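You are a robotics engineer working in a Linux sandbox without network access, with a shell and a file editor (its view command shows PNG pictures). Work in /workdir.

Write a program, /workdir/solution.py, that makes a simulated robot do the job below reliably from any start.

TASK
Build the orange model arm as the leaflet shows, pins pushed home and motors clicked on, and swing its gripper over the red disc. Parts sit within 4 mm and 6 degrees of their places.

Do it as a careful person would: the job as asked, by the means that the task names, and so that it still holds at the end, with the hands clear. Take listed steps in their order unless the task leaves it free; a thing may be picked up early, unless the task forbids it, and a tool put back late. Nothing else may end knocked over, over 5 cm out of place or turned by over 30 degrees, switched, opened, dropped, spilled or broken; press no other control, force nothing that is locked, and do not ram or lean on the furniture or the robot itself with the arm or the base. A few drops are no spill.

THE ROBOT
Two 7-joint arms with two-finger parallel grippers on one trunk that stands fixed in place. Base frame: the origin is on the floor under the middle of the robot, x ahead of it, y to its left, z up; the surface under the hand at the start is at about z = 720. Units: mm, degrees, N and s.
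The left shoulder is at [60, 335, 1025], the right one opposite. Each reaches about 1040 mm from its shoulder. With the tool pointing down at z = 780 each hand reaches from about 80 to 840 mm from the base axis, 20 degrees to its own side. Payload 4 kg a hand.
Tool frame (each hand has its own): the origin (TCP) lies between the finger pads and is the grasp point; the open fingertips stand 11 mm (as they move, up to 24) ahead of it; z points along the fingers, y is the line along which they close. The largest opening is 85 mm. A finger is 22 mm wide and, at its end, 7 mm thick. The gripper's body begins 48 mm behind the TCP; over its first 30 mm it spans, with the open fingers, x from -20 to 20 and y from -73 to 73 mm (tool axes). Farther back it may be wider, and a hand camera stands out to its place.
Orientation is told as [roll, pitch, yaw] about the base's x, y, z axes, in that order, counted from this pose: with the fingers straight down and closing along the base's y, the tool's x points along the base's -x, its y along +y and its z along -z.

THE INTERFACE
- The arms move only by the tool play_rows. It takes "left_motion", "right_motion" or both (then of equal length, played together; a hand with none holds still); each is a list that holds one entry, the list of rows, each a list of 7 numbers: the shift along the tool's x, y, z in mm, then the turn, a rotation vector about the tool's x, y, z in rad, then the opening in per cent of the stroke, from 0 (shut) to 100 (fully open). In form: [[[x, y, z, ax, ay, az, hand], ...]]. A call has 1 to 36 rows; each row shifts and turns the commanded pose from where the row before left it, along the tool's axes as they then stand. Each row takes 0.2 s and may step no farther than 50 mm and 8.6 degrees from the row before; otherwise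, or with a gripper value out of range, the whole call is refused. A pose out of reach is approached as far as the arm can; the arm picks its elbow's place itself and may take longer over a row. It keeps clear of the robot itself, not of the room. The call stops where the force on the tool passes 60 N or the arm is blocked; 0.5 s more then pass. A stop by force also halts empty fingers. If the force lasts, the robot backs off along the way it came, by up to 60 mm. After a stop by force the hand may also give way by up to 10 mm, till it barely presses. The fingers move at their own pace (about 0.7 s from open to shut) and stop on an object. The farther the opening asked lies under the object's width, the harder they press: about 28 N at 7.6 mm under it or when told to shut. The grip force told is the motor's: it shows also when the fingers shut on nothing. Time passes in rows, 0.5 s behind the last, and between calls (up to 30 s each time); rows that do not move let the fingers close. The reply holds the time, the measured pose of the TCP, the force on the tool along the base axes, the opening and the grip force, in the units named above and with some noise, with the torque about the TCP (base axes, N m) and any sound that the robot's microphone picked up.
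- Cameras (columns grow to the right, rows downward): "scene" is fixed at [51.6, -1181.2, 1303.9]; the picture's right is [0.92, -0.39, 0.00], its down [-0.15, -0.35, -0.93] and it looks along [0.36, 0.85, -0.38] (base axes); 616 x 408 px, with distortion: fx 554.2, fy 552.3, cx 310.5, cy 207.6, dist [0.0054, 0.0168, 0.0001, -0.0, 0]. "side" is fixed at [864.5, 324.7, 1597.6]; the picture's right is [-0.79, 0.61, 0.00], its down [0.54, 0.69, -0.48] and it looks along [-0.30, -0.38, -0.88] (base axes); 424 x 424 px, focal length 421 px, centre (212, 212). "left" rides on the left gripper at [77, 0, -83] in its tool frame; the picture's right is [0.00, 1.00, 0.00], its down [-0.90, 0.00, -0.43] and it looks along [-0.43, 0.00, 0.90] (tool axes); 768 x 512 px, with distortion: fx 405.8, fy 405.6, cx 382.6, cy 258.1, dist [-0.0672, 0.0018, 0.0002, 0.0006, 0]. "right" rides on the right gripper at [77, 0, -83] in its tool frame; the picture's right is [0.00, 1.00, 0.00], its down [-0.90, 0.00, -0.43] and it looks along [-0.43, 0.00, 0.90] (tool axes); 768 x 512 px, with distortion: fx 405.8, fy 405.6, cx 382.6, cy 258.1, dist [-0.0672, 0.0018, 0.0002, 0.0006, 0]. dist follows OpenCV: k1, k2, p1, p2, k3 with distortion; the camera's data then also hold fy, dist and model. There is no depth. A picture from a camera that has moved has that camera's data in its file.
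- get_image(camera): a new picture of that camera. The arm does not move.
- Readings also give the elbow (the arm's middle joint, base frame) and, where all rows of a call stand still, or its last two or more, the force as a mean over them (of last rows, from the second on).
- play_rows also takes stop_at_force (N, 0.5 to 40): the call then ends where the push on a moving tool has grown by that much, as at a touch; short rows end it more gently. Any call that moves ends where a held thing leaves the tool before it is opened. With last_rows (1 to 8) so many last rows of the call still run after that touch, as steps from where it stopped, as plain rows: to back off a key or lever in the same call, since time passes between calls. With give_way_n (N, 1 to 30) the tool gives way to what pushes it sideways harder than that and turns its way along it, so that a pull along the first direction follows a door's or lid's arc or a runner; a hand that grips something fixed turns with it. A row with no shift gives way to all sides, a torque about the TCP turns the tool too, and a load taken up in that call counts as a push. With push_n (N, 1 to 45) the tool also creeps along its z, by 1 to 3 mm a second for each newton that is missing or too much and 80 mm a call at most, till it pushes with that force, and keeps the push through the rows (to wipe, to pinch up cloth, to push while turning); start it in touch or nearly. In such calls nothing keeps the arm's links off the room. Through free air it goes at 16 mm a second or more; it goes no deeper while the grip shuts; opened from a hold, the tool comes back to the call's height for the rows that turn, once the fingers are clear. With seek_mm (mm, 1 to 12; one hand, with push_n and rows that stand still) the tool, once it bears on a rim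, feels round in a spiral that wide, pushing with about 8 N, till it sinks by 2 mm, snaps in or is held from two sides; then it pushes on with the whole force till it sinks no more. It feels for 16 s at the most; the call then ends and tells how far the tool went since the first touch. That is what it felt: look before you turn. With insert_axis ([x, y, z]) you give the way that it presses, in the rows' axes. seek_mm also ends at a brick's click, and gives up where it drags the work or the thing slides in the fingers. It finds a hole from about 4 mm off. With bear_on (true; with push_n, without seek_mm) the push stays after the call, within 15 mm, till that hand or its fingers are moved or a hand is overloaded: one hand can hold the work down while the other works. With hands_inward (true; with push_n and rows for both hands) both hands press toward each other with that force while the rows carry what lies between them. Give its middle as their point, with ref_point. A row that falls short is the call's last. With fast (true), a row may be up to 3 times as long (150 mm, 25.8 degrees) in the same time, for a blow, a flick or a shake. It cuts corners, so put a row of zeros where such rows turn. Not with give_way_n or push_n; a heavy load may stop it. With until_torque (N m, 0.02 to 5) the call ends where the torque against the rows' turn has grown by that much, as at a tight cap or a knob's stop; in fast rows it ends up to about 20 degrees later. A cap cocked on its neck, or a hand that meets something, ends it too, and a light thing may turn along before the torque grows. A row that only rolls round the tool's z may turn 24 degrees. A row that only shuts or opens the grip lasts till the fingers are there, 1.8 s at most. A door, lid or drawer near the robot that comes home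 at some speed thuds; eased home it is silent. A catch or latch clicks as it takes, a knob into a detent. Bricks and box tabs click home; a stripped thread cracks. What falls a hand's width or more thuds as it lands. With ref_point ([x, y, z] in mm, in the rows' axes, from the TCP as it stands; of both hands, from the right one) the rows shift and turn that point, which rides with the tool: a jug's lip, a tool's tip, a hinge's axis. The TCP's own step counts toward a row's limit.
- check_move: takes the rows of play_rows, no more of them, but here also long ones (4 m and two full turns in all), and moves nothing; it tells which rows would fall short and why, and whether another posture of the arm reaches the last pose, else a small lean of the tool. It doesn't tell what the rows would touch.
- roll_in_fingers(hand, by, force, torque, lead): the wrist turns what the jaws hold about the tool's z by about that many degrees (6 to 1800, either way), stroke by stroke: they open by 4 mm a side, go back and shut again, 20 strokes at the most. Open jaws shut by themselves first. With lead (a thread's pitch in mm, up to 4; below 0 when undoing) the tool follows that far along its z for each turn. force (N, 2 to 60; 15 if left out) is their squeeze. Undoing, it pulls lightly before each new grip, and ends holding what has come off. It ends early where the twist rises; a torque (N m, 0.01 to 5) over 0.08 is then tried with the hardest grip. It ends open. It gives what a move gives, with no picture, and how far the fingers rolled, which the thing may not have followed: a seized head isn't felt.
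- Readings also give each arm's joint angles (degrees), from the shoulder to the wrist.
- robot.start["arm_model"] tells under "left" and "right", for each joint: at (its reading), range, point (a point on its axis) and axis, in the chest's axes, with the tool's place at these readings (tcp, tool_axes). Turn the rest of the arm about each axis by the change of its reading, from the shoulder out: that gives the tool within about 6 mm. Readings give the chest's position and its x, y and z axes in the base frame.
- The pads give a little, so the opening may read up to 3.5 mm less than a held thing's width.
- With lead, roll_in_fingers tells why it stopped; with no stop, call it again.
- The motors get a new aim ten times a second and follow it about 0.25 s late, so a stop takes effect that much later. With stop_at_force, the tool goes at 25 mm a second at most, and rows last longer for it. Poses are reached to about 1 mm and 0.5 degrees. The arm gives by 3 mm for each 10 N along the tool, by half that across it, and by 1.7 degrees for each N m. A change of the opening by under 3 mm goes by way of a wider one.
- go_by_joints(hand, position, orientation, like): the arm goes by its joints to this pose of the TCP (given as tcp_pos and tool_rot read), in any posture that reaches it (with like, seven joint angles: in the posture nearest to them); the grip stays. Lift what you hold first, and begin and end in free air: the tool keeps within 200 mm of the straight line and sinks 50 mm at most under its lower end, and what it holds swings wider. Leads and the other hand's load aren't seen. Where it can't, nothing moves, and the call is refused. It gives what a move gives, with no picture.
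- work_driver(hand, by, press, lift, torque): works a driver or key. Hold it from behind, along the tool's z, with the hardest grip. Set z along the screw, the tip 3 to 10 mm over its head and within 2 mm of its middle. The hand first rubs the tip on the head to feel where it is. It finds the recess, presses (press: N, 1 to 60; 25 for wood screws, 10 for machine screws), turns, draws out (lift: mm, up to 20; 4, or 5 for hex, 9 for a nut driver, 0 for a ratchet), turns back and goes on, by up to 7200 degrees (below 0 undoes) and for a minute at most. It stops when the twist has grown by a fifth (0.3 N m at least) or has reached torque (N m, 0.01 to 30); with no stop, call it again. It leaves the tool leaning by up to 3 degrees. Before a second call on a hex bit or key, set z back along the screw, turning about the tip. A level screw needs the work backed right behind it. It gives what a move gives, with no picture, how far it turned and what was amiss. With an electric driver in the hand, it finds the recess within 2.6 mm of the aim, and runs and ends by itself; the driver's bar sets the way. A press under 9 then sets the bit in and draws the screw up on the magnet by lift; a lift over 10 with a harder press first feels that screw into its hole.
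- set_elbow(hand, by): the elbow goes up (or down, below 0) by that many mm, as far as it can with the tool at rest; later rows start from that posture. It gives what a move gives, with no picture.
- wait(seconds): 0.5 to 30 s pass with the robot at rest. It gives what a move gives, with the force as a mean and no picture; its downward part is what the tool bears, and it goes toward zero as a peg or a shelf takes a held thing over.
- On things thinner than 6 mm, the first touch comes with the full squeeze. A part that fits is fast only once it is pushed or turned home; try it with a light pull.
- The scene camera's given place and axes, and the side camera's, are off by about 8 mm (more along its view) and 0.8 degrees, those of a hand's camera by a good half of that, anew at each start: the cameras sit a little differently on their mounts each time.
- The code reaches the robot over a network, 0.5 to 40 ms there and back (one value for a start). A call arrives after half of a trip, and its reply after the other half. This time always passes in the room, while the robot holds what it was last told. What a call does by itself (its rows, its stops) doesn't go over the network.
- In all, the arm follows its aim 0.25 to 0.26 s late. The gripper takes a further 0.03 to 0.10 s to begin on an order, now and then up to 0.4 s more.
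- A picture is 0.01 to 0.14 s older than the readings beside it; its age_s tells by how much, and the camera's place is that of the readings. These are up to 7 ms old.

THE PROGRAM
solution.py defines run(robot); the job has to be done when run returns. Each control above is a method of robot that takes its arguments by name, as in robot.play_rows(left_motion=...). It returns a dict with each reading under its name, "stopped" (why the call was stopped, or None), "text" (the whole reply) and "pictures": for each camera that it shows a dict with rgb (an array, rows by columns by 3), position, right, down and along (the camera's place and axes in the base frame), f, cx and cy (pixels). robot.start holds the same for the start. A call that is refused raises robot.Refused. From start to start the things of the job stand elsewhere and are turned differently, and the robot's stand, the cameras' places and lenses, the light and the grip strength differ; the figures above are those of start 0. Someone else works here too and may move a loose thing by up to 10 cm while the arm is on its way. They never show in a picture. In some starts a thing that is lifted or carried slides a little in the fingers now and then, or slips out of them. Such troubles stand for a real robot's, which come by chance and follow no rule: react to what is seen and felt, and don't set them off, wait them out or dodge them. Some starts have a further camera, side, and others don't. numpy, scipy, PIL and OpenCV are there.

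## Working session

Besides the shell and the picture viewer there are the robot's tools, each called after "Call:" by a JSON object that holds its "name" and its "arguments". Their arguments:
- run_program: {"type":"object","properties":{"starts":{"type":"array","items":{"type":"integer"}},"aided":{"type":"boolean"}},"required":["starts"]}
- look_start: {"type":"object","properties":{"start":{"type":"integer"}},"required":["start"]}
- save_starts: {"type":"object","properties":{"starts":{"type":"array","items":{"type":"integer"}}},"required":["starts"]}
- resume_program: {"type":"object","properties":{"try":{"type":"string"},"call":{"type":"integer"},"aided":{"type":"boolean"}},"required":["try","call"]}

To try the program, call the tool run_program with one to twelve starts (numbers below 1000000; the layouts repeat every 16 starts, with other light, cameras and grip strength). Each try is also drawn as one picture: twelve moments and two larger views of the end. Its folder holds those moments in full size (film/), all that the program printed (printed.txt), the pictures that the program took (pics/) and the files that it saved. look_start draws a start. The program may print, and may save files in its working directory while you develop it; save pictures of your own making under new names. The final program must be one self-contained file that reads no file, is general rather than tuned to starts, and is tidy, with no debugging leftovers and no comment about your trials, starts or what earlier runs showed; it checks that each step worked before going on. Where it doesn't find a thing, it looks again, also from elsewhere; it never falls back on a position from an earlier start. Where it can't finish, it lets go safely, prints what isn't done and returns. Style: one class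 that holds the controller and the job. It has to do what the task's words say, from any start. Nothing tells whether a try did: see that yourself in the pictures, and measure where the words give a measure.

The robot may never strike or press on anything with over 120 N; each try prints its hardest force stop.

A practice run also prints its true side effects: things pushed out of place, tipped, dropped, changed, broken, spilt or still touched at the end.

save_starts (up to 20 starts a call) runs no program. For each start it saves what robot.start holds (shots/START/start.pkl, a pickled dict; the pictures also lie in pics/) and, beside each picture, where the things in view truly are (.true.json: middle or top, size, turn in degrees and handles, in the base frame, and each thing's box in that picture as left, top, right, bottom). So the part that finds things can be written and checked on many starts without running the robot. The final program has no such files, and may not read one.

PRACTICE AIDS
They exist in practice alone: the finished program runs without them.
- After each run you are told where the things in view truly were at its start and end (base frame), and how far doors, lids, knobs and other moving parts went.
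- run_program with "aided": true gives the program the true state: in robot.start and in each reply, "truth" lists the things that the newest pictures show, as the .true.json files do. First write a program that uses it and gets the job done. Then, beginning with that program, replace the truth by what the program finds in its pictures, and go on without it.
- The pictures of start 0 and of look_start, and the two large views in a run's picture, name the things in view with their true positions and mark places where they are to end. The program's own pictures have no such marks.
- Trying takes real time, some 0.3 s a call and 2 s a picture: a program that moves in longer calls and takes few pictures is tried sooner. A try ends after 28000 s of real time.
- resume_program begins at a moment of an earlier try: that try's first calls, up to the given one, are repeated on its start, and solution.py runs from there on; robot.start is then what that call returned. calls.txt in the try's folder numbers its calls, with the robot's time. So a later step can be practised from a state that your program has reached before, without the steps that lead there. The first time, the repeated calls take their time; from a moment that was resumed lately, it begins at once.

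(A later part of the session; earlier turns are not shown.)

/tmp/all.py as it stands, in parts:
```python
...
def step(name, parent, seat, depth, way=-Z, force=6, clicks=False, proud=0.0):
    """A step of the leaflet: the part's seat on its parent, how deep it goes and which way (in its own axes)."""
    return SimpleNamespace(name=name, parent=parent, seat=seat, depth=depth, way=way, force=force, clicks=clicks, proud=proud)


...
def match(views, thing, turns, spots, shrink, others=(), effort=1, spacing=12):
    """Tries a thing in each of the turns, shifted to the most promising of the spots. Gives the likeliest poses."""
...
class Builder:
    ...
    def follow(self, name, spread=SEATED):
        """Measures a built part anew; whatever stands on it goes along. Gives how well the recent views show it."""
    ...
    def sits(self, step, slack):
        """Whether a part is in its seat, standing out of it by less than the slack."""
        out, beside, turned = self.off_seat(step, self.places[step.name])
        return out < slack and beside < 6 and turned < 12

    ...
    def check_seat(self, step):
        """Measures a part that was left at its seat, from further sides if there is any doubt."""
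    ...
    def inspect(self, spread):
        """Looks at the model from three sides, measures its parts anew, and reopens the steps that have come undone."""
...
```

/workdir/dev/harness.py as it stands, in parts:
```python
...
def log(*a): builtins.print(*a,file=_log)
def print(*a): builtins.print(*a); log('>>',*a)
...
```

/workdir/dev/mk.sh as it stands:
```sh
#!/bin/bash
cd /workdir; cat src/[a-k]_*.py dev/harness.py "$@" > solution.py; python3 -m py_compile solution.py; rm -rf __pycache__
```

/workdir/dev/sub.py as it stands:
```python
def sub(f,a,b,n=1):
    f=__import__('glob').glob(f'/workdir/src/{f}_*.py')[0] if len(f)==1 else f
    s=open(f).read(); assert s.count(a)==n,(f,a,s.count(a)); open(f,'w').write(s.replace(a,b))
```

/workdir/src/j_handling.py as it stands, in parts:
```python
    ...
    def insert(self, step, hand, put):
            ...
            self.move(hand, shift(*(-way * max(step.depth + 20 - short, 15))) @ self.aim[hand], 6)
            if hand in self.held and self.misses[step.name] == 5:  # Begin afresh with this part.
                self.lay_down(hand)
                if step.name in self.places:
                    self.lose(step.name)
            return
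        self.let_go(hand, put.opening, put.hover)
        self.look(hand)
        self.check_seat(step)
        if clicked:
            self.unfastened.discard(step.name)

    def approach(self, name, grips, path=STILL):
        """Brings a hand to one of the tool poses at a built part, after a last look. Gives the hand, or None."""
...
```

```bash
cd /workdir && cat > /tmp/e1.py <<'E'
exec(open('/workdir/dev/sub.py').read())
sub('k','''                self.check_seat(step)

''','''                self.check_seat(step)
                if step.name in self.built and self.sits(step, 2):
                    self.unfastened.discard(step.name)

''')
E
python3 /tmp/e1.py; (timeout 500 python3 dev/dry.py 1 2 > /tmp/d1.txt 2>&1 &) ; timeout 500 python3 dev/dry.py 0 10 > /tmp/d0.txt 2>&1; sleep 20; cat /tmp/d0.txt /tmp/d1.txt | cut -c1-700
```

```text
layout 0 [575.  10.] calls 262 sim 507 cpu 61:  | lower arm r44/4.9 passTrue eye r60/30 -> l0/0.5 | shoulder pin l40/4.4 -> l33/3.7 +shoulder pin r45 | forearm r0/0.0 eye l75/164 -> r0/1.5 | elbow pin l25/3.7 -> l0/2.2 +elbow pin l45 | gripper r0/0.8 eye l60/30 -> r0/0.1 +forearm r0 left -0.6
layout 10 [575. -90.] calls 257 sim 481 cpu 73:  | lower arm l1/0.6 passTrue eye l60/30 -> r0/0.2 | shoulder pin l40/4.5 -> l33/3.9 +shoulder pin r45 | forearm r0/0.0 eye l75/164 -> r0/1.2 | elbow pin r25/4.4 (detour 2s 25r) -> r0/2.1 +elbow pin r45 | gripper r15/0.2 eye l75/164 -> r15/1.4 +forearm r0 left -0.6
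layout 1 [675. -40.] calls 268 sim 508 cpu 67:  | turret l45/8.0 passTrue -> r15/0.3 | lower arm l45/7.5 passTrue eye l75/164 -> r15/0.3 | shoulder pin l40/4.3 -> l15/2.7 +shoulder pin r45 | forearm r16/0.4 eye l60/150 -> r0/0.2 | blue motor l15/0.2 -> l15/0.9 (detour 2s 27r) | elbow pin r25/4.2 -> r15/2.7 +elbow pin r45 | gripper r45/2.6 eye l60/30 -> r45/4.5 +forearm r0 left -0.6
layout 2 [575. -90.] calls 268 sim 509 cpu 72:  | lower arm l1/0.0 passTrue eye l60/30 -> r0/0.2 | shoulder pin l5/4.7 passTrue -> r21/2.3 +shoulder pin r45 | forearm r0/0.0 eye l75/164 -> r0/1.2 | elbow pin r25/4.4 (detour 2s 25r) -> r0/2.1 +elbow pin r45 | gripper r0/1.0 eye l60/150 -> r0/0.0 +forearm r0 left -0.6
```

```bash
cd /workdir && bash dev/mk.sh dev/x6.py && ls /tmp/rests.pkl && (nohup sh -c 'python3 dev/mc.py 100 20 turret forearm "lower arm" "elbow pin" "shoulder pin" "black motor" conduit gripper post' > /tmp/mc1.txt 2>&1 &)
```

```text
/tmp/rests.pkl
```

Call:
{"name": "run_program", "arguments": {"starts": [48,49,50,51,52,53,54,55,58,60,62,63]}}

```text
start 48: the program ran to its end; ended at 1409 s after 706 calls; force stops 0; side effects: none; picture: runs/025_start48/film.png
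truly, at the start (base frame, mm): disc post middle [402.0, -77.0, 754.0], turned -27.0 degrees; disc cradle middle [429.0, -250.0, 730.0], turned 20.0 degrees; model disc middle [586.0, -274.0, 729.0], turned -32.0 degrees; arm pedestal middle [382.0, 0.0, 743.0], turned -17.0 degrees; arm turret middle [437.0, 197.0, 748.0], turned -50.0 degrees; lower arm middle [829.0, 142.0, 734.0], turned 159.0 degrees; joint pin middle [666.0, 215.0, 740.0], turned -90.0 degrees; forearm middle [690.0, -289.0, 742.0], turned -104.0 degrees; joint pin middle [665.0, 145.0, 739.0], turned -90.0 degrees; model gripper middle [711.0, -93.0, 760.0], turned 111.0 degrees; cable conduit middle [476.0, -407.0, 743.0], turned -37.0 degrees; model motor middle [451.0, 17.0, 735.0], turned 142.0 degrees; model motor middle [507.0, -258.0, 735.0], turned -147.0 degrees; green plug middle [550.0, -518.0, 728.0], turned -90.0 degrees; green lead middle [443.0, -555.0, 723.0]; green plug middle [550.0, -592.0, 728.0], turned -90.0 degrees
truly, at the end (base frame, mm): disc post middle [576.0, -134.0, 764.0], turned -178.0 degrees; disc cradle middle [576.0, -135.0, 800.0], turned 163.0 degrees; model disc middle [576.0, -135.0, 813.0], turned -177.0 degrees; arm pedestal middle [576.0, 10.0, 753.0], turned 28.0 degrees; arm turret middle [577.0, 18.0, 782.0], turned -93.0 degrees; lower arm middle [577.0, 13.0, 847.0], turned -92.0 degrees; joint pin middle [567.0, 5.0, 796.0], turned -94.0 degrees; forearm middle [577.0, -37.0, 907.0], turned -90.0 degrees; joint pin middle [568.0, 20.0, 897.0], turned 84.0 degrees; model gripper middle [577.0, -136.0, 889.0], turned 90.0 degrees; cable conduit middle [577.0, -59.0, 934.0], turned -90.0 degrees; model motor middle [579.0, 42.0, 793.0],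 turned -174.0 degrees; model motor middle [577.0, 20.0, 936.0], turned 172.0 degrees; green lead middle [443.0, -555.0, 723.0]; green plug middle [550.0, -518.0, 728.0], turned -90.0 degrees; green plug middle [550.0, -592.0, 728.0], turned -90.0 degrees
DROP turret 1 22 [445. 187. 891.]
The turret slipped out of the fingers.
DROP disc 11 27 [ 582. -201.  866.]
The disc slipped out of the fingers.
DROP forearm 5 21 [ 703. -233.  972.]
The forearm slipped out of the fingers.
DROP elbow pin 0 24 [663. 193. 823.]
The elbow pin slipped out of the fingers.
The arm is built, and its gripper hangs over the disc.
built 13 real 3210 robot 1626

start 49: the program ran to its end; ended at 546 s after 141 calls; force stops 0; side effects: am foot on the floor; picture: runs/025_start49/film.png
truly, at the start (base frame, mm): disc post middle [700.0, -406.0, 754.0], turned 8.0 degrees; disc cradle middle [620.0, -450.0, 730.0], turned 62.0 degrees; model disc middle [740.0, -310.0, 729.0], turned -52.0 degrees; arm pedestal middle [488.0, -2.0, 743.0], turned 36.0 degrees; arm turret middle [799.0, -30.0, 748.0], turned 16.0 degrees; lower arm middle [862.0, 136.0, 734.0], turned 21.0 degrees; joint pin middle [766.0, 165.0, 740.0], turned -90.0 degrees; forearm middle [828.0, -333.0, 742.0], turned -93.0 degrees; joint pin middle [765.0, 95.0, 739.0], turned -90.0 degrees; model gripper middle [742.0, 221.0, 760.0], turned -154.0 degrees; cable conduit middle [527.0, -182.0, 743.0], turned -161.0 degrees; model motor middle [529.0, 129.0, 735.0], turned -153.0 degrees; model motor middle [606.0, 109.0, 735.0], turned -100.0 degrees
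truly, at the end (base frame, mm): disc post middle [700.0, -406.0, 754.0], turned 8.0 degrees; disc cradle middle [620.0, -450.0, 730.0], turned 62.0 degrees; model disc middle [740.0, -310.0, 729.0], turned -52.0 degrees; arm pedestal middle [195.0, -7.0, 66.0], turned 66.0 degrees; arm turret middle [799.0, -30.0, 748.0], turned 16.0 degrees; lower arm middle [862.0, 136.0, 734.0], turned 21.0 degrees; joint pin middle [766.0, 165.0, 740.0], turned -90.0 degrees; forearm middle [828.0, -333.0, 742.0], turned -93.0 degrees; joint pin middle [765.0, 95.0, 739.0], turned -90.0 degrees; model gripper middle [742.0, 221.0, 760.0], turned -154.0 degrees; cable conduit middle [527.0, -182.0, 743.0], turned -161.0 degrees; model motor middle [529.0, 129.0, 735.0], turned -153.0 degrees; model motor middle [606.0, 109.0, 735.0], turned -100.0 degrees; green lead middle [543.0, -605.0, 723.0]; green plug middle [650.0, -568.0, 728.0], turned -90.0 degrees; planet gear middle [656.0, 610.0, 736.0], turned -90.0 degrees
DROP pedestal 17 37 [598. -24. 809.]
The pedestal slipped out of the fingers.
Stopped: the pedestal was not found.
Not done: the pedestal; the post; the turret; the cradle; the black motor; the disc; the lower arm; the shoulder pin; the forearm; the blue motor; the elbow pin; the conduit; the gripper; the swing over the disc.
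built 0 real 1881 robot 533

start 50: the program ran to its end; ended at 1333 s after 720 calls; force stops 0; side effects: none; picture: runs/025_start50/film.png
truly, at the start (base frame, mm): disc post middle [469.0, -101.0, 754.0], turned 162.0 degrees; disc cradle middle [389.0, -407.0, 730.0], turned 103.0 degrees; model disc middle [501.0, -508.0, 729.0], turned -94.0 degrees; arm pedestal middle [469.0, 30.0, 743.0], turned 79.0 degrees; arm turret middle [469.0, 150.0, 748.0], turned -31.0 degrees; lower arm middle [624.0, 188.0, 734.0], turned 70.0 degrees; joint pin middle [666.0, 115.0, 740.0], turned -90.0 degrees; forearm middle [692.0, -451.0, 742.0], turned 6.0 degrees; joint pin middle [665.0, 45.0, 739.0], turned -90.0 degrees; model gripper middle [383.0, 122.0, 760.0], turned -4.0 degrees; cable conduit middle [409.0, -149.0, 743.0], turned 179.0 degrees; model motor middle [424.0, -40.0, 735.0], turned 94.0 degrees; model motor middle [603.0, 128.0, 735.0], turned 15.0 degrees
truly, at the end (base frame, mm): disc post middle [576.0, -235.0, 764.0], turned 1.0 degrees; disc cradle middle [576.0, -235.0, 800.0], turned -36.0 degrees; model disc middle [577.0, -235.0, 813.0], turned 150.0 degrees; arm pedestal middle [576.0, -90.0, 753.0], turned -55.0 degrees; arm turret middle [577.0, -81.0, 782.0], turned -93.0 degrees; lower arm middle [577.0, -87.0, 847.0], turned -92.0 degrees; joint pin middle [568.0, -94.0, 797.0], turned -95.0 degrees; forearm middle [577.0, -137.0, 907.0], turned -90.0 degrees; joint pin middle [568.0, -81.0, 898.0], turned -89.0 degrees; model gripper middle [577.0, -235.0, 889.0], turned 90.0 degrees; cable conduit middle [577.0, -159.0, 934.0], turned 90.0 degrees; model motor middle [579.0, -58.0, 793.0],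 turned 92.0 degrees; model motor middle [577.0, -80.0, 936.0], turned 157.0 degrees; planet gear middle [556.0, 560.0, 736.0], turned -90.0 degrees; sun gear middle [556.0, 650.0, 753.0], turned -90.0 degrees; green lead middle [443.0, -655.0, 723.0]
DROP post 1 18 [ 470. -101.  853.]
The post slipped out of the fingers.
DROP cradle 27 45 [ 523. -284.  855.]
The cradle slipped out of the fingers.
DROP disc 0 26 [ 501. -508.  833.]
The disc slipped out of the fingers.
DROP lower arm 8 27 [616. 156. 862.]
The lower arm slipped out of the fingers.
The arm is built, and its gripper hangs over the disc.
built 13 real 3341 robot 1545

start 51: the program ran to its end; ended at 1820 s after 862 calls; force stops 0; side effects: none; picture: runs/025_start51/film.png
truly, at the start (base frame, mm): disc post middle [584.0, -266.0, 754.0], turned -67.0 degrees; disc cradle middle [567.0, -177.0, 730.0], turned -33.0 degrees; model disc middle [471.0, -104.0, 729.0], turned -122.0 degrees; arm pedestal middle [392.0, 156.0, 743.0], turned 0.0 degrees; arm turret middle [415.0, 352.0, 748.0], turned -6.0 degrees; lower arm middle [470.0, 75.0, 734.0], turned -177.0 degrees; joint pin middle [666.0, 315.0, 740.0], turned -90.0 degrees; forearm middle [683.0, 59.0, 742.0], turned 98.0 degrees; joint pin middle [665.0, 245.0, 739.0], turned -90.0 degrees; model gripper middle [500.0, 165.0, 760.0], turned -60.0 degrees; cable conduit middle [595.0, -338.0, 743.0], turned -35.0 degrees; model motor middle [481.0, 241.0, 735.0], turned 46.0 degrees; model motor middle [478.0, -181.0, 735.0], turned -168.0 degrees; green plug middle [550.0, -418.0, 728.0], turned -90.0 degrees; green lead middle [443.0, -455.0, 723.0]; green plug middle [550.0, -492.0, 728.0], turned -90.0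 degrees
truly, at the end (base frame, mm): disc post middle [576.0, -35.0, 764.0], turned -134.0 degrees; disc cradle middle [577.0, -35.0, 800.0], turned 169.0 degrees; model disc middle [577.0, -36.0, 813.0], turned -38.0 degrees; arm pedestal middle [576.0, 110.0, 753.0], turned -88.0 degrees; arm turret middle [577.0, 118.0, 782.0], turned -93.0 degrees; lower arm middle [577.0, 113.0, 847.0], turned -92.0 degrees; joint pin middle [568.0, 107.0, 797.0], turned -92.0 degrees; forearm middle [577.0, 63.0, 907.0], turned -90.0 degrees; joint pin middle [568.0, 121.0, 898.0], turned -89.0 degrees; model gripper middle [577.0, -35.0, 889.0], turned -90.0 degrees; cable conduit middle [577.0, 41.0, 934.0], turned 90.0 degrees; model motor middle [579.0, 142.0, 793.0], turned 5.0 degrees; model motor middle [577.0, 120.0, 936.0], turned -141.0 degrees; green lead middle [443.0, -455.0, 723.0]; yellow lead middle [443.0, -590.0, 723.0]; green plug middle [550.0, -492.0, 728.0], turned -90.0 degrees
DROP cradle 9 17 [576. -33. 854.]
The cradle slipped out of the fingers.
DROP lower arm 26 37 [488. -54. 890.]
The lower arm slipped out of the fingers.
DROP gripper 4 28 [489. 195. 871.]
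The gripper slipped out of the fingers.
DROP forearm 26 46 [ 614.   79. 1007.]
The forearm slipped out of the fingers.
The arm is built, and its gripper hangs over the disc.
built 13 real 4105 robot 2014

start 52: the program ran to its end; ended at 1056 s after 621 calls; force stops 0; side effects: none; picture: runs/025_start52/film.png
truly, at the start (base frame, mm): disc post middle [707.0, -39.0, 754.0], turned -15.0 degrees; disc cradle middle [463.0, -346.0, 730.0], turned -86.0 degrees; model disc middle [425.0, -214.0, 729.0], turned 166.0 degrees; arm pedestal middle [389.0, 211.0, 743.0], turned -95.0 degrees; arm turret middle [488.0, 151.0, 748.0], turned -12.0 degrees; lower arm middle [490.0, -34.0, 734.0], turned 3.0 degrees; joint pin middle [666.0, 215.0, 740.0], turned -90.0 degrees; forearm middle [692.0, -195.0, 742.0], turned -117.0 degrees; joint pin middle [665.0, 145.0, 739.0], turned -90.0 degrees; model gripper middle [712.0, 52.0, 760.0], turned -11.0 degrees; cable conduit middle [403.0, -62.0, 743.0], turned 49.0 degrees; model motor middle [427.0, 27.0, 735.0], turned 79.0 degrees; model motor middle [556.0, -231.0, 735.0], turned -30.0 degrees; green plug middle [550.0, -518.0, 728.0], turned -90.0 degrees
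truly, at the end (base frame, mm): disc post middle [576.0, -135.0, 764.0], turned 47.0 degrees; disc cradle middle [577.0, -134.0, 800.0], turned 172.0 degrees; model disc middle [577.0, -134.0, 813.0], turned 49.0 degrees; arm pedestal middle [576.0, 10.0, 753.0], turned -48.0 degrees; arm turret middle [577.0, 19.0, 782.0], turned -93.0 degrees; lower arm middle [577.0, 13.0, 847.0], turned 89.0 degrees; joint pin middle [567.0, 6.0, 797.0], turned -94.0 degrees; forearm middle [577.0, -37.0, 907.0], turned -90.0 degrees; joint pin middle [568.0, 20.0, 897.0], turned -89.0 degrees; model gripper middle [578.0, -135.0, 889.0], turned -90.0 degrees; cable conduit middle [577.0, -58.0, 934.0], turned -90.0 degrees; model motor middle [578.0, 42.0, 793.0], turned 129.0 degrees; model motor middle [577.0, 20.0, 936.0], turned 153.0 degrees; green lead middle [443.0, -555.0, 723.0]; green plug middle [550.0, -518.0, 728.0], turned -90.0 degrees; green plug middle [550.0, -592.0, 728.0], turned -90.0 degrees
DROP pedestal 14 21 [576.  10. 808.]
The pedestal slipped out of the fingers.
DROP turret 1 27 [501. 148. 890.]
The turret slipped out of the fingers.
DROP forearm 5 21 [ 754. -196.  977.]
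The forearm slipped out of the fingers.
DROP conduit 2 17 [402. -64. 932.]
The conduit slipped out of the fingers.
The arm is built, and its gripper hangs over the disc.
built 13 real 2307 robot 1303

start 53: the program ran to its end; ended at 1479 s after 796 calls; force stops 0; side effects: none; picture: runs/025_start53/film.png
truly, at the start (base frame, mm): disc post middle [513.0, -90.0, 754.0], turned 50.0 degrees; disc cradle middle [756.0, -154.0, 730.0], turned 8.0 degrees; model disc middle [488.0, -312.0, 729.0], turned 111.0 degrees; arm pedestal middle [516.0, 114.0, 743.0], turned 54.0 degrees; arm turret middle [495.0, -8.0, 748.0], turned 11.0 degrees; lower arm middle [774.0, -9.0, 734.0], turned -142.0 degrees; joint pin middle [716.0, 215.0, 740.0], turned -90.0 degrees; forearm middle [679.0, -335.0, 742.0], turned 76.0 degrees; joint pin middle [715.0, 145.0, 739.0], turned -90.0 degrees; model gripper middle [492.0, 189.0, 760.0], turned -21.0 degrees; cable conduit middle [597.0, -281.0, 743.0], turned 79.0 degrees; model motor middle [510.0, 298.0, 735.0], turned 20.0 degrees; model motor middle [490.0, -244.0, 735.0], turned 163.0 degrees; green plug middle [600.0, -518.0, 728.0], turned -90.0 degrees; green lead middle [493.0, -555.0, 723.0]
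truly, at the end (base frame, mm): disc post middle [626.0, -135.0, 764.0], turned -143.0 degrees; disc cradle middle [626.0, -135.0, 800.0], turned 34.0 degrees; model disc middle [625.0, -135.0, 813.0], turned 105.0 degrees; arm pedestal middle [626.0, 10.0, 753.0], turned 168.0 degrees; arm turret middle [627.0, 18.0, 782.0], turned -94.0 degrees; lower arm middle [627.0, 13.0, 847.0], turned 88.0 degrees; joint pin middle [617.0, 7.0, 796.0], turned -93.0 degrees; forearm middle [626.0, -37.0, 907.0], turned -91.0 degrees; joint pin middle [618.0, 20.0, 897.0], turned -90.0 degrees; model gripper middle [626.0, -135.0, 889.0], turned -91.0 degrees; cable conduit middle [626.0, -59.0, 934.0], turned 90.0 degrees; model motor middle [629.0, 42.0, 793.0], turned -82.0 degrees; model motor middle [627.0, 20.0, 936.0], turned -64.0 degrees; green lead middle [493.0, -555.0, 723.0]; green plug middle [600.0, -518.0, 728.0], turned -90.0 degrees; green plug middle [600.0, -592.0, 728.0], turned -90.0 degrees
DROP disc 25 34 [ 620. -143.  865.]
The disc slipped out of the fingers.
DROP lower arm 19 60 [672. -19. 929.]
The lower arm slipped out of the fingers.
DROP forearm 27 41 [637. -70. 977.]
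The forearm slipped out of the fingers.
DROP gripper 14 49 [497.  27. 926.]
The gripper slipped out of the fingers.
The arm is built, and its gripper hangs over the disc.
built 13 real 3293 robot 1736

start 54: the program ran to its end; ended at 1063 s after 1770 calls; force stops 0; side effects: none; picture: runs/025_start54/film.png
truly, at the start (base frame, mm): disc post middle [428.0, -20.0, 754.0], turned -83.0 degrees; disc cradle middle [452.0, -190.0, 730.0], turned -41.0 degrees; model disc middle [531.0, -346.0, 729.0], turned -24.0 degrees; arm pedestal middle [756.0, 61.0, 743.0], turned -60.0 degrees; arm turret middle [497.0, 230.0, 748.0], turned 98.0 degrees; lower arm middle [497.0, 47.0, 734.0], turned -109.0 degrees; joint pin middle [716.0, 265.0, 740.0], turned -90.0 degrees; forearm middle [749.0, -187.0, 742.0], turned -79.0 degrees; joint pin middle [715.0, 195.0, 739.0], turned -90.0 degrees; model gripper middle [558.0, 333.0, 760.0], turned 33.0 degrees; cable conduit middle [650.0, -356.0, 743.0], turned 62.0 degrees; model motor middle [454.0, 17.0, 735.0], turned -2.0 degrees; model motor middle [453.0, -87.0, 735.0], turned -78.0 degrees
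truly, at the end (base frame, mm): disc post middle [626.0, -85.0, 764.0], turned -42.0 degrees; disc cradle middle [626.0, -85.0, 800.0], turned 163.0 degrees; model disc middle [626.0, -86.0, 813.0], turned 101.0 degrees; arm pedestal middle [626.0, 60.0, 753.0], turned -89.0 degrees; arm turret middle [630.0, 68.0, 782.0], turned -115.0 degrees; lower arm middle [628.0, 63.0, 848.0], turned 65.0 degrees; joint pin middle [716.0, 265.0, 740.0], turned -90.0 degrees; forearm middle [749.0, -187.0, 742.0], turned -79.0 degrees; joint pin middle [715.0, 195.0, 739.0], turned -90.0 degrees; model gripper middle [558.0, 333.0, 760.0], turned 33.0 degrees; cable conduit middle [650.0, -356.0, 743.0], turned 62.0 degrees; model motor middle [640.0, 90.0, 793.0], turned -15.0 degrees; model motor middle [453.0, -87.0, 735.0], turned -78.0 degrees; green lead middle [493.0, -505.0, 723.0]; yellow lead middle [493.0, -640.0, 723.0]; green plug middle [600.0, -542.0, 728.0], turned -90.0 degrees
DROP turret 22 43 [588. 102. 890.]
The turret slipped out of the fingers.
DROP cradle 19 28 [616. -91. 856.]
The cradle slipped out of the fingers.
DROP disc 19 27 [625. -85. 864.]
The disc slipped out of the fingers.
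Stopped: the lower arm would not go on.
Not done: the lower arm; the shoulder pin; the forearm; the blue motor; the elbow pin; the conduit; the gripper; the swing over the disc.
built 6 real 3837 robot 2373

start 55: the program ran to its end; ended at 1380 s after 722 calls; force stops 0; side effects: none; picture: runs/025_start55/film.png
truly, at the start (base frame, mm): disc post middle [636.0, -260.0, 754.0], turned -152.0 degrees; disc cradle middle [604.0, -377.0, 730.0], turned 47.0 degrees; model disc middle [501.0, -332.0, 729.0], turned 95.0 degrees; arm pedestal middle [416.0, 77.0, 743.0], turned 103.0 degrees; arm turret middle [455.0, 291.0, 748.0], turned -177.0 degrees; lower arm middle [765.0, 213.0, 734.0], turned 44.0 degrees; joint pin middle [666.0, 215.0, 740.0], turned -90.0 degrees; forearm middle [724.0, -230.0, 742.0], turned -104.0 degrees; joint pin middle [665.0, 145.0, 739.0], turned -90.0 degrees; model gripper middle [552.0, 306.0, 760.0], turned 151.0 degrees; cable conduit middle [414.0, -81.0, 743.0], turned 1.0 degrees; model motor middle [729.0, 31.0, 735.0], turned -92.0 degrees; model motor middle [685.0, 38.0, 735.0], turned 1.0 degrees; model arm leaflet middle [892.0, -104.0, 853.0], turned -88.0 degrees
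truly, at the end (base frame, mm): disc post middle [576.0, -134.0, 764.0], turned 102.0 degrees; disc cradle middle [576.0, -134.0, 800.0], turned 28.0 degrees; model disc middle [576.0, -135.0, 813.0], turned 64.0 degrees; arm pedestal middle [576.0, 10.0, 753.0], turned -180.0 degrees; arm turret middle [577.0, 18.0, 782.0], turned -94.0 degrees; lower arm middle [577.0, 13.0, 847.0], turned -92.0 degrees; joint pin middle [568.0, 7.0, 797.0], turned -93.0 degrees; forearm middle [577.0, -37.0, 907.0], turned -90.0 degrees; joint pin middle [568.0, 20.0, 897.0], turned -96.0 degrees; model gripper middle [576.0, -136.0, 889.0], turned -90.0 degrees; cable conduit middle [576.0, -59.0, 934.0], turned 90.0 degrees; model motor middle [579.0, 42.0, 793.0], turned -142.0 degrees; model motor middle [577.0, 20.0, 936.0], turned 6.0 degrees; green lead middle [443.0, -555.0, 723.0]; green plug middle [550.0, -518.0, 728.0], turned -90.0 degrees; green plug middle [550.0, -592.0, 728.0], turned -90.0 degrees
DROP turret 5 21 [487. 196. 889.]
The turret slipped out of the fingers.
DROP cradle 9 27 [ 542. -229.  823.]
The cradle slipped out of the fingers.
DROP disc 13 47 [ 524. -274.  865.]
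The disc slipped out of the fingers.
DROP elbow pin 2 24 [674. 215. 843.]
The elbow pin slipped out of the fingers.
The arm is built, and its gripper hangs over the disc.
built 13 real 3577 robot 1605

start 58: the program ran to its end; ended at 1617 s after 813 calls; force stops 0; side effects: none; picture: runs/025_start58/film.png
truly, at the start (base frame, mm): disc post middle [692.0, -42.0, 754.0], turned -68.0 degrees; disc cradle middle [504.0, -540.0, 730.0], turned -30.0 degrees; model disc middle [502.0, -433.0, 729.0], turned 33.0 degrees; arm pedestal middle [433.0, 106.0, 743.0], turned 86.0 degrees; arm turret middle [714.0, 188.0, 748.0], turned -167.0 degrees; lower arm middle [398.0, -29.0, 734.0], turned -36.0 degrees; joint pin middle [666.0, 115.0, 740.0], turned -90.0 degrees; forearm middle [681.0, -325.0, 742.0], turned 70.0 degrees; joint pin middle [665.0, 45.0, 739.0], turned -90.0 degrees; model gripper middle [737.0, -111.0, 760.0], turned -165.0 degrees; cable conduit middle [411.0, -206.0, 743.0], turned 128.0 degrees; model motor middle [494.0, -194.0, 735.0], turned 84.0 degrees; model motor middle [397.0, -442.0, 735.0], turned 137.0 degrees; green plug middle [550.0, -618.0, 728.0], turned -90.0 degrees; green lead middle [443.0, -655.0, 723.0]; green plug middle [550.0, -692.0, 728.0], turned -90.0 degrees
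truly, at the end (base frame, mm): disc post middle [576.0, -235.0, 764.0], turned 80.0 degrees; disc cradle middle [576.0, -235.0, 800.0], turned -24.0 degrees; model disc middle [576.0, -235.0, 813.0], turned -76.0 degrees; arm pedestal middle [576.0, -90.0, 753.0], turned -64.0 degrees; arm turret middle [579.0, -82.0, 782.0], turned -116.0 degrees; lower arm middle [578.0, -86.0, 848.0], turned -116.0 degrees; joint pin middle [566.0, -90.0, 796.0], turned -112.0 degrees; forearm middle [557.0, -130.0, 909.0], turned -116.0 degrees; joint pin middle [574.0, -75.0, 897.0], turned -117.0 degrees; model gripper middle [737.0, -115.0, 731.0], turned -106.0 degrees; cable conduit middle [548.0, -149.0, 936.0], turned -116.0 degrees; model motor middle [590.0, -61.0, 793.0], turned -34.0 degrees; model motor middle [582.0, -78.0, 936.0], turned -144.0 degrees; green plug middle [550.0, -618.0, 728.0], turned -90.0 degrees; green lead middle [443.0, -655.0, 723.0]; green plug middle [550.0, -692.0, 728.0], turned -90.0 degrees
DROP pedestal 25 41 [550. -55. 869.]
The pedestal slipped out of the fingers.
DROP cradle 13 37 [ 533. -415.  856.]
The cradle slipped out of the fingers.
DROP disc 10 23 [ 540. -308.  866.]
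The disc slipped out of the fingers.
The forearm slipped out of the fingers.
DROP gripper 3 25 [ 732. -113. 1025.]
The gripper slipped out of the fingers.
Stopped: the elbow pin was not found.
Not done: the elbow pin; the gripper; the swing over the disc.
built 11 real 3713 robot 1839

start 60: the program ran to its end; ended at 1279 s after 770 calls; force stops 0; side effects: none; picture: runs/025_start60/film.png
truly, at the start (base frame, mm): disc post middle [761.0, -360.0, 754.0], turned 30.0 degrees; disc cradle middle [555.0, -343.0, 730.0], turned 65.0 degrees; model disc middle [675.0, -424.0, 729.0], turned -32.0 degrees; arm pedestal middle [501.0, -36.0, 743.0], turned -64.0 degrees; arm turret middle [464.0, 247.0, 748.0], turned -163.0 degrees; lower arm middle [800.0, 34.0, 734.0], turned -11.0 degrees; joint pin middle [716.0, 215.0, 740.0], turned -90.0 degrees; forearm middle [750.0, -158.0, 742.0], turned -125.0 degrees; joint pin middle [715.0, 145.0, 739.0], turned -90.0 degrees; model gripper middle [583.0, 310.0, 760.0], turned 156.0 degrees; cable conduit middle [454.0, 95.0, 743.0], turned -130.0 degrees; model motor middle [429.0, -81.0, 735.0], turned -12.0 degrees; model motor middle [508.0, -167.0, 735.0], turned 93.0 degrees; green plug middle [600.0, -518.0, 728.0], turned -90.0 degrees
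truly, at the end (base frame, mm): disc post middle [626.0, -135.0, 764.0], turned -28.0 degrees; disc cradle middle [627.0, -134.0, 800.0], turned 142.0 degrees; model disc middle [627.0, -134.0, 813.0], turned 82.0 degrees; arm pedestal middle [626.0, 10.0, 753.0], turned 132.0 degrees; arm turret middle [627.0, 18.0, 782.0], turned -93.0 degrees; lower arm middle [627.0, 13.0, 847.0], turned 89.0 degrees; joint pin middle [618.0, 6.0, 797.0], turned -93.0 degrees; forearm middle [627.0, -37.0, 907.0], turned -90.0 degrees; joint pin middle [618.0, 19.0, 897.0], turned -89.0 degrees; model gripper middle [628.0, -135.0, 889.0], turned 91.0 degrees; cable conduit middle [627.0, -59.0, 934.0], turned -90.0 degrees; model motor middle [628.0, 42.0, 793.0], turned 16.0 degrees; model motor middle [627.0, 20.0, 936.0], turned -145.0 degrees; green lead middle [493.0, -555.0, 723.0]; green plug middle [600.0, -518.0, 728.0], turned -90.0 degrees; green plug middle [600.0, -592.0, 728.0], turned -90.0 degrees
DROP cradle 8 16 [ 626. -134.  855.]
The cradle slipped out of the fingers.
DROP disc 8 18 [ 640. -207.  866.]
The disc slipped out of the fingers.
DROP lower arm 7 22 [655.  39. 897.]
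The lower arm slipped out of the fingers.
DROP gripper 18 29 [ 543. -133. 1067.]
The gripper slipped out of the fingers.
The arm is built, and its gripper hangs over the disc.
built 13 real 2911 robot 1593

start 62: the program ran to its end; ended at 1120 s after 651 calls; force stops 0; side effects: none; picture: runs/025_start62/film.png
truly, at the start (base frame, mm): disc post middle [619.0, -202.0, 754.0], turned 72.0 degrees; disc cradle middle [625.0, -386.0, 730.0], turned -179.0 degrees; model disc middle [549.0, -302.0, 729.0], turned -117.0 degrees; arm pedestal middle [443.0, 85.0, 743.0], turned 163.0 degrees; arm turret middle [470.0, 279.0, 748.0], turned 85.0 degrees; lower arm middle [838.0, 311.0, 734.0], turned -98.0 degrees; joint pin middle [715.0, 265.0, 740.0], turned -90.0 degrees; forearm middle [778.0, -249.0, 742.0], turned 63.0 degrees; joint pin middle [715.0, 195.0, 739.0], turned -90.0 degrees; model gripper middle [742.0, -5.0, 760.0], turned -7.0 degrees; cable conduit middle [486.0, -41.0, 743.0], turned -179.0 degrees; model motor middle [518.0, 185.0, 735.0], turned -22.0 degrees; model motor middle [451.0, -280.0, 735.0], turned 109.0 degrees; green plug middle [600.0, -468.0, 728.0], turned -90.0 degrees; green lead middle [493.0, -505.0, 723.0]; green plug middle [600.0, -542.0, 728.0], turned -90.0 degrees
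truly, at the end (base frame, mm): disc post middle [626.0, -84.0, 764.0], turned -27.0 degrees; disc cradle middle [626.0, -84.0, 800.0], turned 180.0 degrees; model disc middle [627.0, -84.0, 813.0], turned 102.0 degrees; arm pedestal middle [626.0, 60.0, 753.0], turned 93.0 degrees; arm turret middle [627.0, 68.0, 782.0], turned -94.0 degrees; lower arm middle [627.0, 63.0, 847.0], turned 88.0 degrees; joint pin middle [618.0, 57.0, 797.0], turned -95.0 degrees; forearm middle [627.0, 13.0, 907.0], turned -90.0 degrees; joint pin middle [618.0, 70.0, 898.0], turned -89.0 degrees; model gripper middle [627.0, -85.0, 889.0], turned 90.0 degrees; cable conduit middle [626.0, -9.0, 934.0], turned 90.0 degrees; model motor middle [629.0, 92.0, 793.0], turned -128.0 degrees; model motor middle [627.0, 70.0, 936.0], turned 139.0 degrees; green lead middle [493.0, -505.0, 723.0]; yellow lead middle [493.0, -640.0, 723.0]; green plug middle [600.0, -542.0, 728.0], turned -90.0 degrees
DROP pedestal 16 29 [583.  66. 808.]
The pedestal slipped out of the fingers.
DROP black motor 4 17 [567. 147. 878.]
The black motor slipped out of the fingers.
DROP disc 19 49 [ 583. -207.  865.]
The disc slipped out of the fingers.
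DROP lower arm 15 28 [556.  14. 894.]
The lower arm slipped out of the fingers.
The arm is built, and its gripper hangs over the disc.
built 13 real 2222 robot 1364

start 63: the program ran to its end; ended at 1280 s after 563 calls; force stops 0; side effects: none; picture: runs/025_start63/film.png
truly, at the start (base frame, mm): disc post middle [502.0, -312.0, 754.0], turned 161.0 degrees; disc cradle middle [633.0, -427.0, 730.0], turned 105.0 degrees; model disc middle [502.0, -383.0, 729.0], turned -110.0 degrees; arm pedestal middle [811.0, 191.0, 743.0], turned -167.0 degrees; arm turret middle [474.0, 138.0, 748.0], turned -73.0 degrees; lower arm middle [572.0, 11.0, 745.0], turned 127.0 degrees; joint pin middle [666.0, 165.0, 740.0], turned -90.0 degrees; forearm middle [705.0, -263.0, 742.0], turned -74.0 degrees; joint pin middle [665.0, 95.0, 739.0], turned -90.0 degrees; model gripper middle [461.0, -61.0, 760.0], turned -89.0 degrees; cable conduit middle [420.0, -275.0, 743.0], turned 46.0 degrees; model motor middle [688.0, -23.0, 735.0], turned -2.0 degrees; model motor middle [442.0, 246.0, 735.0], turned 56.0 degrees
truly, at the end (base frame, mm): disc post middle [576.0, -185.0, 764.0], turned 138.0 degrees; disc cradle middle [577.0, -185.0, 800.0], turned 21.0 degrees; model disc middle [577.0, -185.0, 813.0], turned 110.0 degrees; arm pedestal middle [576.0, -40.0, 753.0], turned 169.0 degrees; arm turret middle [580.0, -32.0, 782.0], turned -116.0 degrees; lower arm middle [578.0, -37.0, 847.0], turned 64.0 degrees; joint pin middle [566.0, -40.0, 797.0], turned -117.0 degrees; forearm middle [705.0, -268.0, 742.0], turned -74.0 degrees; joint pin middle [665.0, 95.0, 739.0], turned -90.0 degrees; model gripper middle [444.0, -45.0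, 731.0], turned 1.0 degrees; cable conduit middle [420.0, -275.0, 743.0], turned 46.0 degrees; model motor middle [590.0, -11.0, 793.0], turned -38.0 degrees; model motor middle [442.0, 246.0, 735.0], turned 56.0 degrees; green lead middle [443.0, -605.0, 723.0]; green plug middle [550.0, -568.0, 728.0], turned -90.0 degrees; planet gear middle [556.0, 610.0, 736.0], turned -90.0 degrees
DROP lower arm 7 23 [ 584. -154.  847.]
The lower arm slipped out of the fingers.
DROP turret 6 18 [542.  12. 891.]
The turret slipped out of the fingers.
DROP cradle 5 23 [ 620. -371.  857.]
The cradle slipped out of the fingers.
The forearm slipped out of the fingers.
Stopped: the shoulder pin was not found.
Not done: the shoulder pin; the forearm; the blue motor; the elbow pin; the conduit; the gripper; the swing over the disc.
built 7 real 3355 robot 1347
```

```bash
cd /workdir; cat /tmp/mc1.txt | cut -c1-260; grep -n "inspect(" runs/025_start63/log.txt; awk '/inspect\( /{c++} c==4' runs/025_start63/log.txt | grep -v "^ *#\|pic\|look_at" | cut -c1-170 | head -60
```

```text
turret ok 20 / 20 raked 0 mean 3.2s
   ok | forearm s101 L4 down[-0. -1. -0.] at [627. -85.] gap 1 plate | RAKE aside() l30/4.1 passTrue -> r0/1.5 21s
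   ok | forearm s104 L11 down[0.1 0.1 1. ] at [ 824. -120.] gap 7 leaflet |  r25/3.3 laid aside() l33/2.8 passTrue -> r30/0.7 43s
   ok | forearm s119 L6 down[0.1 0.1 1. ] at [753. -59.] gap 7 plate |  l51/2.2 passTrue -> r30/0.7 41s
forearm ok 20 / 20 raked 1 mean 12.4s
   ok | lower arm s100 L12 down[-0. -1. -0.] at [812. 162.] gap 27 stand |  l29/1.8 passTrue -> r15/0.5 48s
   ok | lower arm s102 L7 down[-0. -1. -0.] at [890. 325.] gap 40 plate | RAKE aside() l21/2.2 laid aside() l1/0.0 passTrue -> r0/0.6 170s
   ok | lower arm s104 L11 down[-0. -1. -0.] at [534.  79.] gap 11 stand |  l1/1.0 passTrue -> r15/0.5 41s
<string>:7: UserWarning: Gimbal lock detected. Setting third angle to zero since it is not possible to uniquely determine all angles.
lower arm ok 20 / 20 raked 1 mean 25.7s
   ok | elbow pin s101 L4 down[1. 0. 0.] at [605. 118.] gap 13 stand |  l15/2.7 passTrue -> r21/2.7 65s
   ok | elbow pin s105 L4 down[ 0.  0. -1.] at [601. 150.] gap 12 stand |  l15/2.2 passTrue -> r0/2.4 72s
   ok | elbow pin s106 L8 down[1. 0. 0.] at [622.  11.] gap 2 plate |  l30/4.3 passTrue -> r21/2.5 89s
   ok | elbow pin s109 L8 down[ 0.  0. -1.] at [643.  39.] gap 14 plate |  l15/2.3 passTrue -> r0/2.3 73s
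   ok | elbow pin s112 L3 down[ 0.  0. -1.] at [510. 261.] gap 23 stand |  l15/2.2 passTrue -> r21/3.1 58s
   ok | elbow pin s113 L4 down[1. 0. 0.] at [625. -90.] gap 1 plate |  l15/4.6 passTrue -> r21/2.7 76s
   ok | elbow pin s115 L10 down[1. 0. 0.] at [682. -20.] gap 26 stand |  l30/1.7 -> l30/2.2 44s
   ok | elbow pin s116 L3 down[ 0.  0. -1.] at [599. 247.] gap 11 stand |  l15/2.2 passTrue -> r21/3.1 64s
   STUCK the elbow pin lies where no ha | elbow pin s118 L6 down[ 0.  0. -1.] at [658.  88.] gap 0 plate |  443s
elbow pin ok 19 / 20 raked 0 mean 54.3s
   ok | shoulder pin s101 L4 down[1. 0. 0.] at [536. -84.] gap 1 plate |  l0/2.8 passTrue -> r21/2.7 145s
   ok | shoulder pin s102 L7 down[1. 0. 0.] at [791. 327.] gap 74 plate |  l15/2.2 passTrue -> r21/2.7 78s
   ok | shoulder pin s105 L4 down[ 0.  0. -1.] at [531.  58.] gap 1 plate |  l15/2.2 passTrue -> r21/2.7 124s
   ok | shoulder pin s106 L8 down[1. 0. 0.] at [637.  47.] gap 8 plate |  l15/4.4 passTrue -> r21/2.5 105s
   ok | shoulder pin s109 L8 down[ 0.  0. -1.] at [639.  53.] gap 20 elbow pin |  l15/2.2 passTrue -> r21/2.5 84s
   ok | shoulder pin s110 L9 down[1. 0. 0.] at [488.  -1.] gap 12 plate |  l21/2.7 -> l15/2.6 62s
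   ok | shoulder pin s112 L3 down[ 0.  0. -1.] at [504. 250.] gap 28 stand |  gripper l0/0.0 laid aside(gripper) l15/2.2 passTrue -> r21/3.0 94s
   ok | shoulder pin s114 L2 down[1. 0. 0.] at [ 529. -162.] gap 1 plate |  l15/4.4 passTrue -> r21/2.3 127s
   ok | shoulder pin s116 L3 down[ 0.  0. -1.] at [653. 384.] gap 47 stand |  gripper l0/0.0 laid aside(gripper) l15/2.2 passTrue -> r21/3.0 79s
   ok | shoulder pin s117 L2 down[1. 0. 0.] at [583. -45.] gap 0 plate |  l14/3.3 -> l15/1.2 88s
   ok | shoulder pin s118 L6 down[ 0.  0. -1.] at [722. 128.] gap 29 plate |  l15/2.2 passTrue -> r21/2.9 46s
shoulder pin ok 20 / 20 raked 0 mean 59.7s
   ok | black motor s100 L12 down[1. 0. 0.] at [572.  99.] gap 12 stand |  l15/4.6 passTrue -> r0/1.2 60s
   ok | black motor s101 L4 down[1. 0. 0.] at [475.  54.] gap 12 lower arm |  l15/1.8 -> l75/5.7 51s
   ok | black motor s102 L7 down[1. 0. 0.] at [595.  89.] gap 6 plate |  l0/4.7 passTrue -> r0/1.2 53s
   ok | black motor s106 L8 down[1. 0. 0.] at [521. -51.] gap 1 plate |  l0/3.6 passTrue -> r0/1.0 54s
black motor ok 20 / 20 raked 0 mean 27.7s
conduit ok 20 / 20 raked 0 mean 2.3s
gripper ok 20 / 20 raked 0 mean 9.9s
post ok 20 / 20 raked 0 mean 8.2s
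163:  inspect( [1 1 0.03 1 1 3] ) @87
280:  inspect( [1 1 0.03 1 1 3] ) @149
439:  inspect( [1 1 0.03 1 1 3] ) @231
864:  inspect( [1 1 0.03 1 1 3] ) @428
  inspect( [1 1 0.03 1 1 3] ) @428
    follow( pedestal [1 1 0.03 1 1 3] ) @437
       refine pedestal 0.82 0.81 <[576.  -39.8 730.5] [ -0.5   0.  -90.4]> d [-0.2 -0.3 -0. ] [-0.3 -0.3  0.1]
    =follow 0.82 cpu 1.3
    follow( post [1 1 0.03 1 1 3] ) @437
       refine post 0.72 1.15 <[ 576.1 -185.4  730.5] [ -0.1  -0.  -90.2]> d [ 0.2 -0.5 -0. ] [-0.1 -0.  -0.1]
    =follow 0.72 cpu 0.9
    follow( turret [1 1 0.03 1 1 3] ) @437
       refine turret 0.81 1.40 <[576.2 -40.1 754.3] [  -0.3   -0.5 -115.7]> d [ 0.3  0.2 -0. ] [-0.2  0.3  0.4]
    =follow 0.81 cpu 1.4
    follow( cradle [1 1 0.03 1 1 3] ) @437
       refine cradle 0.68 0.53 <[ 576.6 -185.   790.5] [  0.1  -0.  -91.1]> d [-0.3  0.4 -0. ] [-0.1  0.1 -0.1]
    =follow 0.68 cpu 1.3
    follow( black motor [1 1 0.03 1 1 3] ) @437
       refine black motor 0.64 1.58 <[590.5 -11.2 777.6] [  -0.    -0.3 -116.4]> d [ 0.5  0.1 -0. ] [ 0.   0.3 -0.3]
    =follow 0.64 cpu 1.7
    follow( disc [1 1 0.03 1 1 3] ) @437
       refine disc 0.85 2.00 <[ 576.6 -185.2  803.6] [ -0.5   0.3 -90.9]> d [-0.1 -0.9  0. ] [-1.3 -0.1  0.1]
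    =follow 0.85 cpu 1.3
    follow( lower arm [1 1 0.03 1 1 3] ) @437
       refine lower arm 0.77 1.84 <[577.7 -37.3 847.8] [   0.3    0.  -116.7]> d [ 0.5 -0.1 -0. ] [-0.3  0.3 -0.7]
    =follow 0.77 cpu 2.0
    follow( shoulder pin [1 1 0.03 1 1 3] ) @437
       refine shoulder pin 0.38 1.08 <[559.8 -36.5 797.4] [ -90.3   -0.5 -115.1]> d [ 0.2  0.  -0.2] [ 0.1  0.2 -0. ]
    =follow 0.38 cpu 1.0
    check_seat( shoulder pin ) @437
      follow( turret ) @437
         refine turret 0.82 1.37 <[576.2 -40.1 754.3] [  -0.3   -0.5 -115.8]> d [-0. -0. -0.] [-0.  0. -0.]
      =follow 0.82 cpu 1.9
       refine shoulder pin 0.17 1.40 <[553.3 -33.6 796.4] [ -89.9   -0.4 -115.1]> d [ 0.5  1.  -0.7] [ 0.4 -0.7  0. ]
       refine shoulder pin 0.09 1.46 <[548.4 -30.8 797.3] [ -90.3   -0.5 -115.6]> d [ 0.1  0.2 -0.3] [ 0.  -0.2 -0. ]
       refine shoulder pin 0.12 1.57 <[542.9 -28.2 796.6] [ -89.9   -0.5 -114.6]> d [ 0.1  1.  -0.3] [ 0.4 -1.1 -0. ]
       refine shoulder pin 0.07 1.63 <[537.6 -26.1 797.4] [ -90.3   -0.5 -114. ]> d [ 0.5  0.2 -0. ] [ 0.1 -1.7 -0. ]
       refine shoulder pin 0.09 1.73 <[531.1 -22.8 797.1] [ -90.1   -0.4 -114.7]> d [ 0.4  0.5 -1.3] [ 0.3 -1.1  0. ]
      follow( turret ) @443
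         refine turret 0.83 1.27 <[576.2 -40.2 754.3] [  -0.2   -0.3 -115.8]> d [ 0.1  0.  -0. ] [ 0.2  0.2 -0.1]
      =follow 0.83 cpu 0.6
       refine shoulder pin 0.16 1.34 <[553.8 -34.2 795.8] [ -89.2   -0.3 -116.1]> d [0.6 1.6 0.2] [ 0.9  0.2 -0. ]
       refine shoulder pin 0.05 1.45 <[548.7 -30.8 797.3] [ -90.2   -0.2 -116.1]> d [-0.2  0.1  0.1] [-0.   0.3  0. ]
       refine shoulder pin 0.09 1.51 <[543.6 -28.3 795.2] [ -89.5   -0.3 -115.4]> d [-0.3  2.2  0.4] [ 0.7 -0.4 -0. ]
       refine shoulder pin 0.10 1.61 <[537.  -27.  796.7] [ -90.3   -0.3 -116.8]> d [ 1.4  0.8 -0.1] [-0.1  1.   0. ]
       refine shoulder pin 0.10 1.72 <[530.6 -23.9 796.7] [ -90.3   -0.3 -116.6]> d [ 1.3  0.7 -1.2] [-0.1  0.8 -0. ]
      follow( turret ) @446
         refine turret 0.80 1.20 <[576.3 -40.  754.3] [  -0.1    0.  -115.8]> d [-0.2  0.1  0. ] [ 0.1  0.3 -0. ]
      =follow 0.80 cpu 1.8
       refine shoulder pin 0.15 1.29 <[554.7 -33.9 796.5] [ -89.8    0.1 -116. ]> d [-0.   0.9  0.8] [0.3 0.2 0.1]
       refine shoulder pin 0.05 1.43 <[548.7 -30.8 797. ] [ -89.9    0.  -116. ]> d [-0.2  0.4  0.1] [ 0.2  0.2 -0. ]
       refine shoulder pin 0.05 1.55 <[542.6 -29.2 796.7] [ -89.7    0.  -115.7]> d [ 1.   0.7 -0.2] [ 0.4 -0.1  0. ]
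       refine shoulder pin 0.03 1.62 <[537.9 -26.9 797.5] [ -90.     0.  -116.9]> d [ 1.  -0.1  0.6] [0.1 1.  0. ]
       refine shoulder pin 0.02 1.71 <[532.1 -23.6 797.6] [ -90.7    0.  -114.5]> d [ 0.5 -0.2 -0.1] [-0.6 -1.3 -0. ]
      lose( shoulder pin ) @446
      =lose None cpu 0.0
    =check_seat None cpu 32.1
  =inspect None cpu 50.1
=assemble None cpu 50.1
assemble( shoulder pin ) @446
  find( shoulder pin ) @446
     refine shoulder pin 0.18 1.52 <[555.1 -34.3 796.3] [ -89.7    0.  -115.6]> d [0.2 1.1 1.4] [ 0.4 -0.3  0. ]
     refine shoulder pin 0.08 1.66 <[549.1 -31.5 796.4] [ -89.8    0.  -115.8]> d [0.3 0.9 0.7] [ 0.3 -0.1 -0. ]
     refine shoulder pin 0.09 1.76 <[542.7 -29.8 795.8] [ -89.7    0.  -116.9]> d [1.5 1.6 0.2] [ 0.4  1.1 -0. ]
```

```bash
cd /workdir && python3 - <<'E'
import re,glob,collections,numpy as np
D=collections.defaultdict(list)
for f in sorted(glob.glob('runs/02[245]_start*/log.txt')):
    ins=False
    for l in open(f):
        s=l.strip()
        if s.startswith('inspect('): ins=True; ind=len(l)-len(l.lstrip())
        elif s.startswith('=inspect'): ins=False
        elif ins and s.startswith('follow(') and len(l)-len(l.lstrip())==ind+2: name=re.match(r'follow\( ([a-z ]+?) [\[)]',s)[1]
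        elif ins and s.startswith('=follow') and len(l)-len(l.lstrip())==ind+2: D[name].append(float(s.split()[1]))
for n,v in D.items(): print(n,len(v),np.sort(v)[:7],np.median(v))
E
ls runs/025_start63/v4[34]*; python3 dev/multi.py "025_start63:shoulder pin:45:431+" "025_start63:shoulder pin:45:434+" "025_start63:shoulder pin:45:437+"  "025_start63:shoulder pin:45:443+" 2>&1 | tail -3; cat dev/multi.py
```

```text
pedestal 73 [0.76 0.77 0.81 0.82 0.82 0.82 0.83] 0.88
post 68 [0.65 0.66 0.68 0.69 0.69 0.69 0.7 ] 0.76
turret 63 [0.72 0.76 0.77 0.77 0.77 0.78 0.78] 0.81
cradle 56 [0.   0.03 0.51 0.52 0.57 0.61 0.62] 0.7
black motor 55 [0.61 0.63 0.63 0.64 0.65 0.66 0.66] 0.74
disc 47 [0.02 0.76 0.78 0.79 0.79 0.8  0.8 ] 0.86
lower arm 42 [0.7  0.72 0.73 0.73 0.74 0.74 0.74] 0.79
shoulder pin 41 [0.08 0.38 0.5  0.55 0.58 0.58 0.58] 0.68
forearm 35 [0.48 0.63 0.67 0.68 0.7  0.72 0.73] 0.75
blue motor 35 [0.29 0.59 0.8  0.81 0.82 0.82 0.82] 0.85
elbow pin 33 [0.31 0.32 0.39 0.42 0.53 0.55 0.6 ] 0.76
conduit 32 [0.65 0.69 0.71 0.74 0.74 0.76 0.77] 0.8
gripper 29 [0.79 0.79 0.8  0.8  0.8  0.81 0.81] 0.84
runs/025_start63/v431r.pkl
runs/025_start63/v434r.pkl
runs/025_start63/v437r.pkl
runs/025_start63/v443l.pkl
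runs/025_start63/v446l.pkl
# multi.py run:target:radius:view ...  (tiles from several runs)
exec(open('dev/base.py').read())
K=make_kit(); ims=[]
for arg in sys.argv[1:]:
    run,target,r,n=arg.split(':'); over=n.endswith('+'); n=n.rstrip('+')
    P=loadP(glob.glob(f'runs/{run}/v{n}*.pkl')[0]); st=P['state']; h=P['cam']
    v=make_view(P); v.rgb=v.image.clip(0,255).astype(np.uint8); tool=from_angles(P['last'][h+'_tcp_pos'],P['last'][h+'_tool_rot']); v.camera=tool@st['mounts'][h]
    poses={**st['places'],**{l.name:from_angles(P['last'][g+'_tcp_pos'],P['last'][g+'_tool_rot'])@inverse(l.pose) for g,l in st['held'].items()}}
    c=apply(tool,(0,0,20)) if target=='tool' else apply(poses[target],K[target].form.middle) if target in poses else np.array(eval(target),float)
    im=dots(v,[(K[m].form,T) for m,T in poses.items() if m not in FIXTURES] if over else [],c,float(r),380)
    cv2.putText(im,run[4:]+' '+n,(4,16),0,0.55,(255,255,0),1); ims.append(im)
cols=min(len(ims),4)
while len(ims)%cols: ims.append(0*ims[0])
cv2.imwrite('v/a.png',np.vstack([np.hstack(ims[i:i+cols]) for i in range(0,len(ims),cols)])[...,::-1])
```

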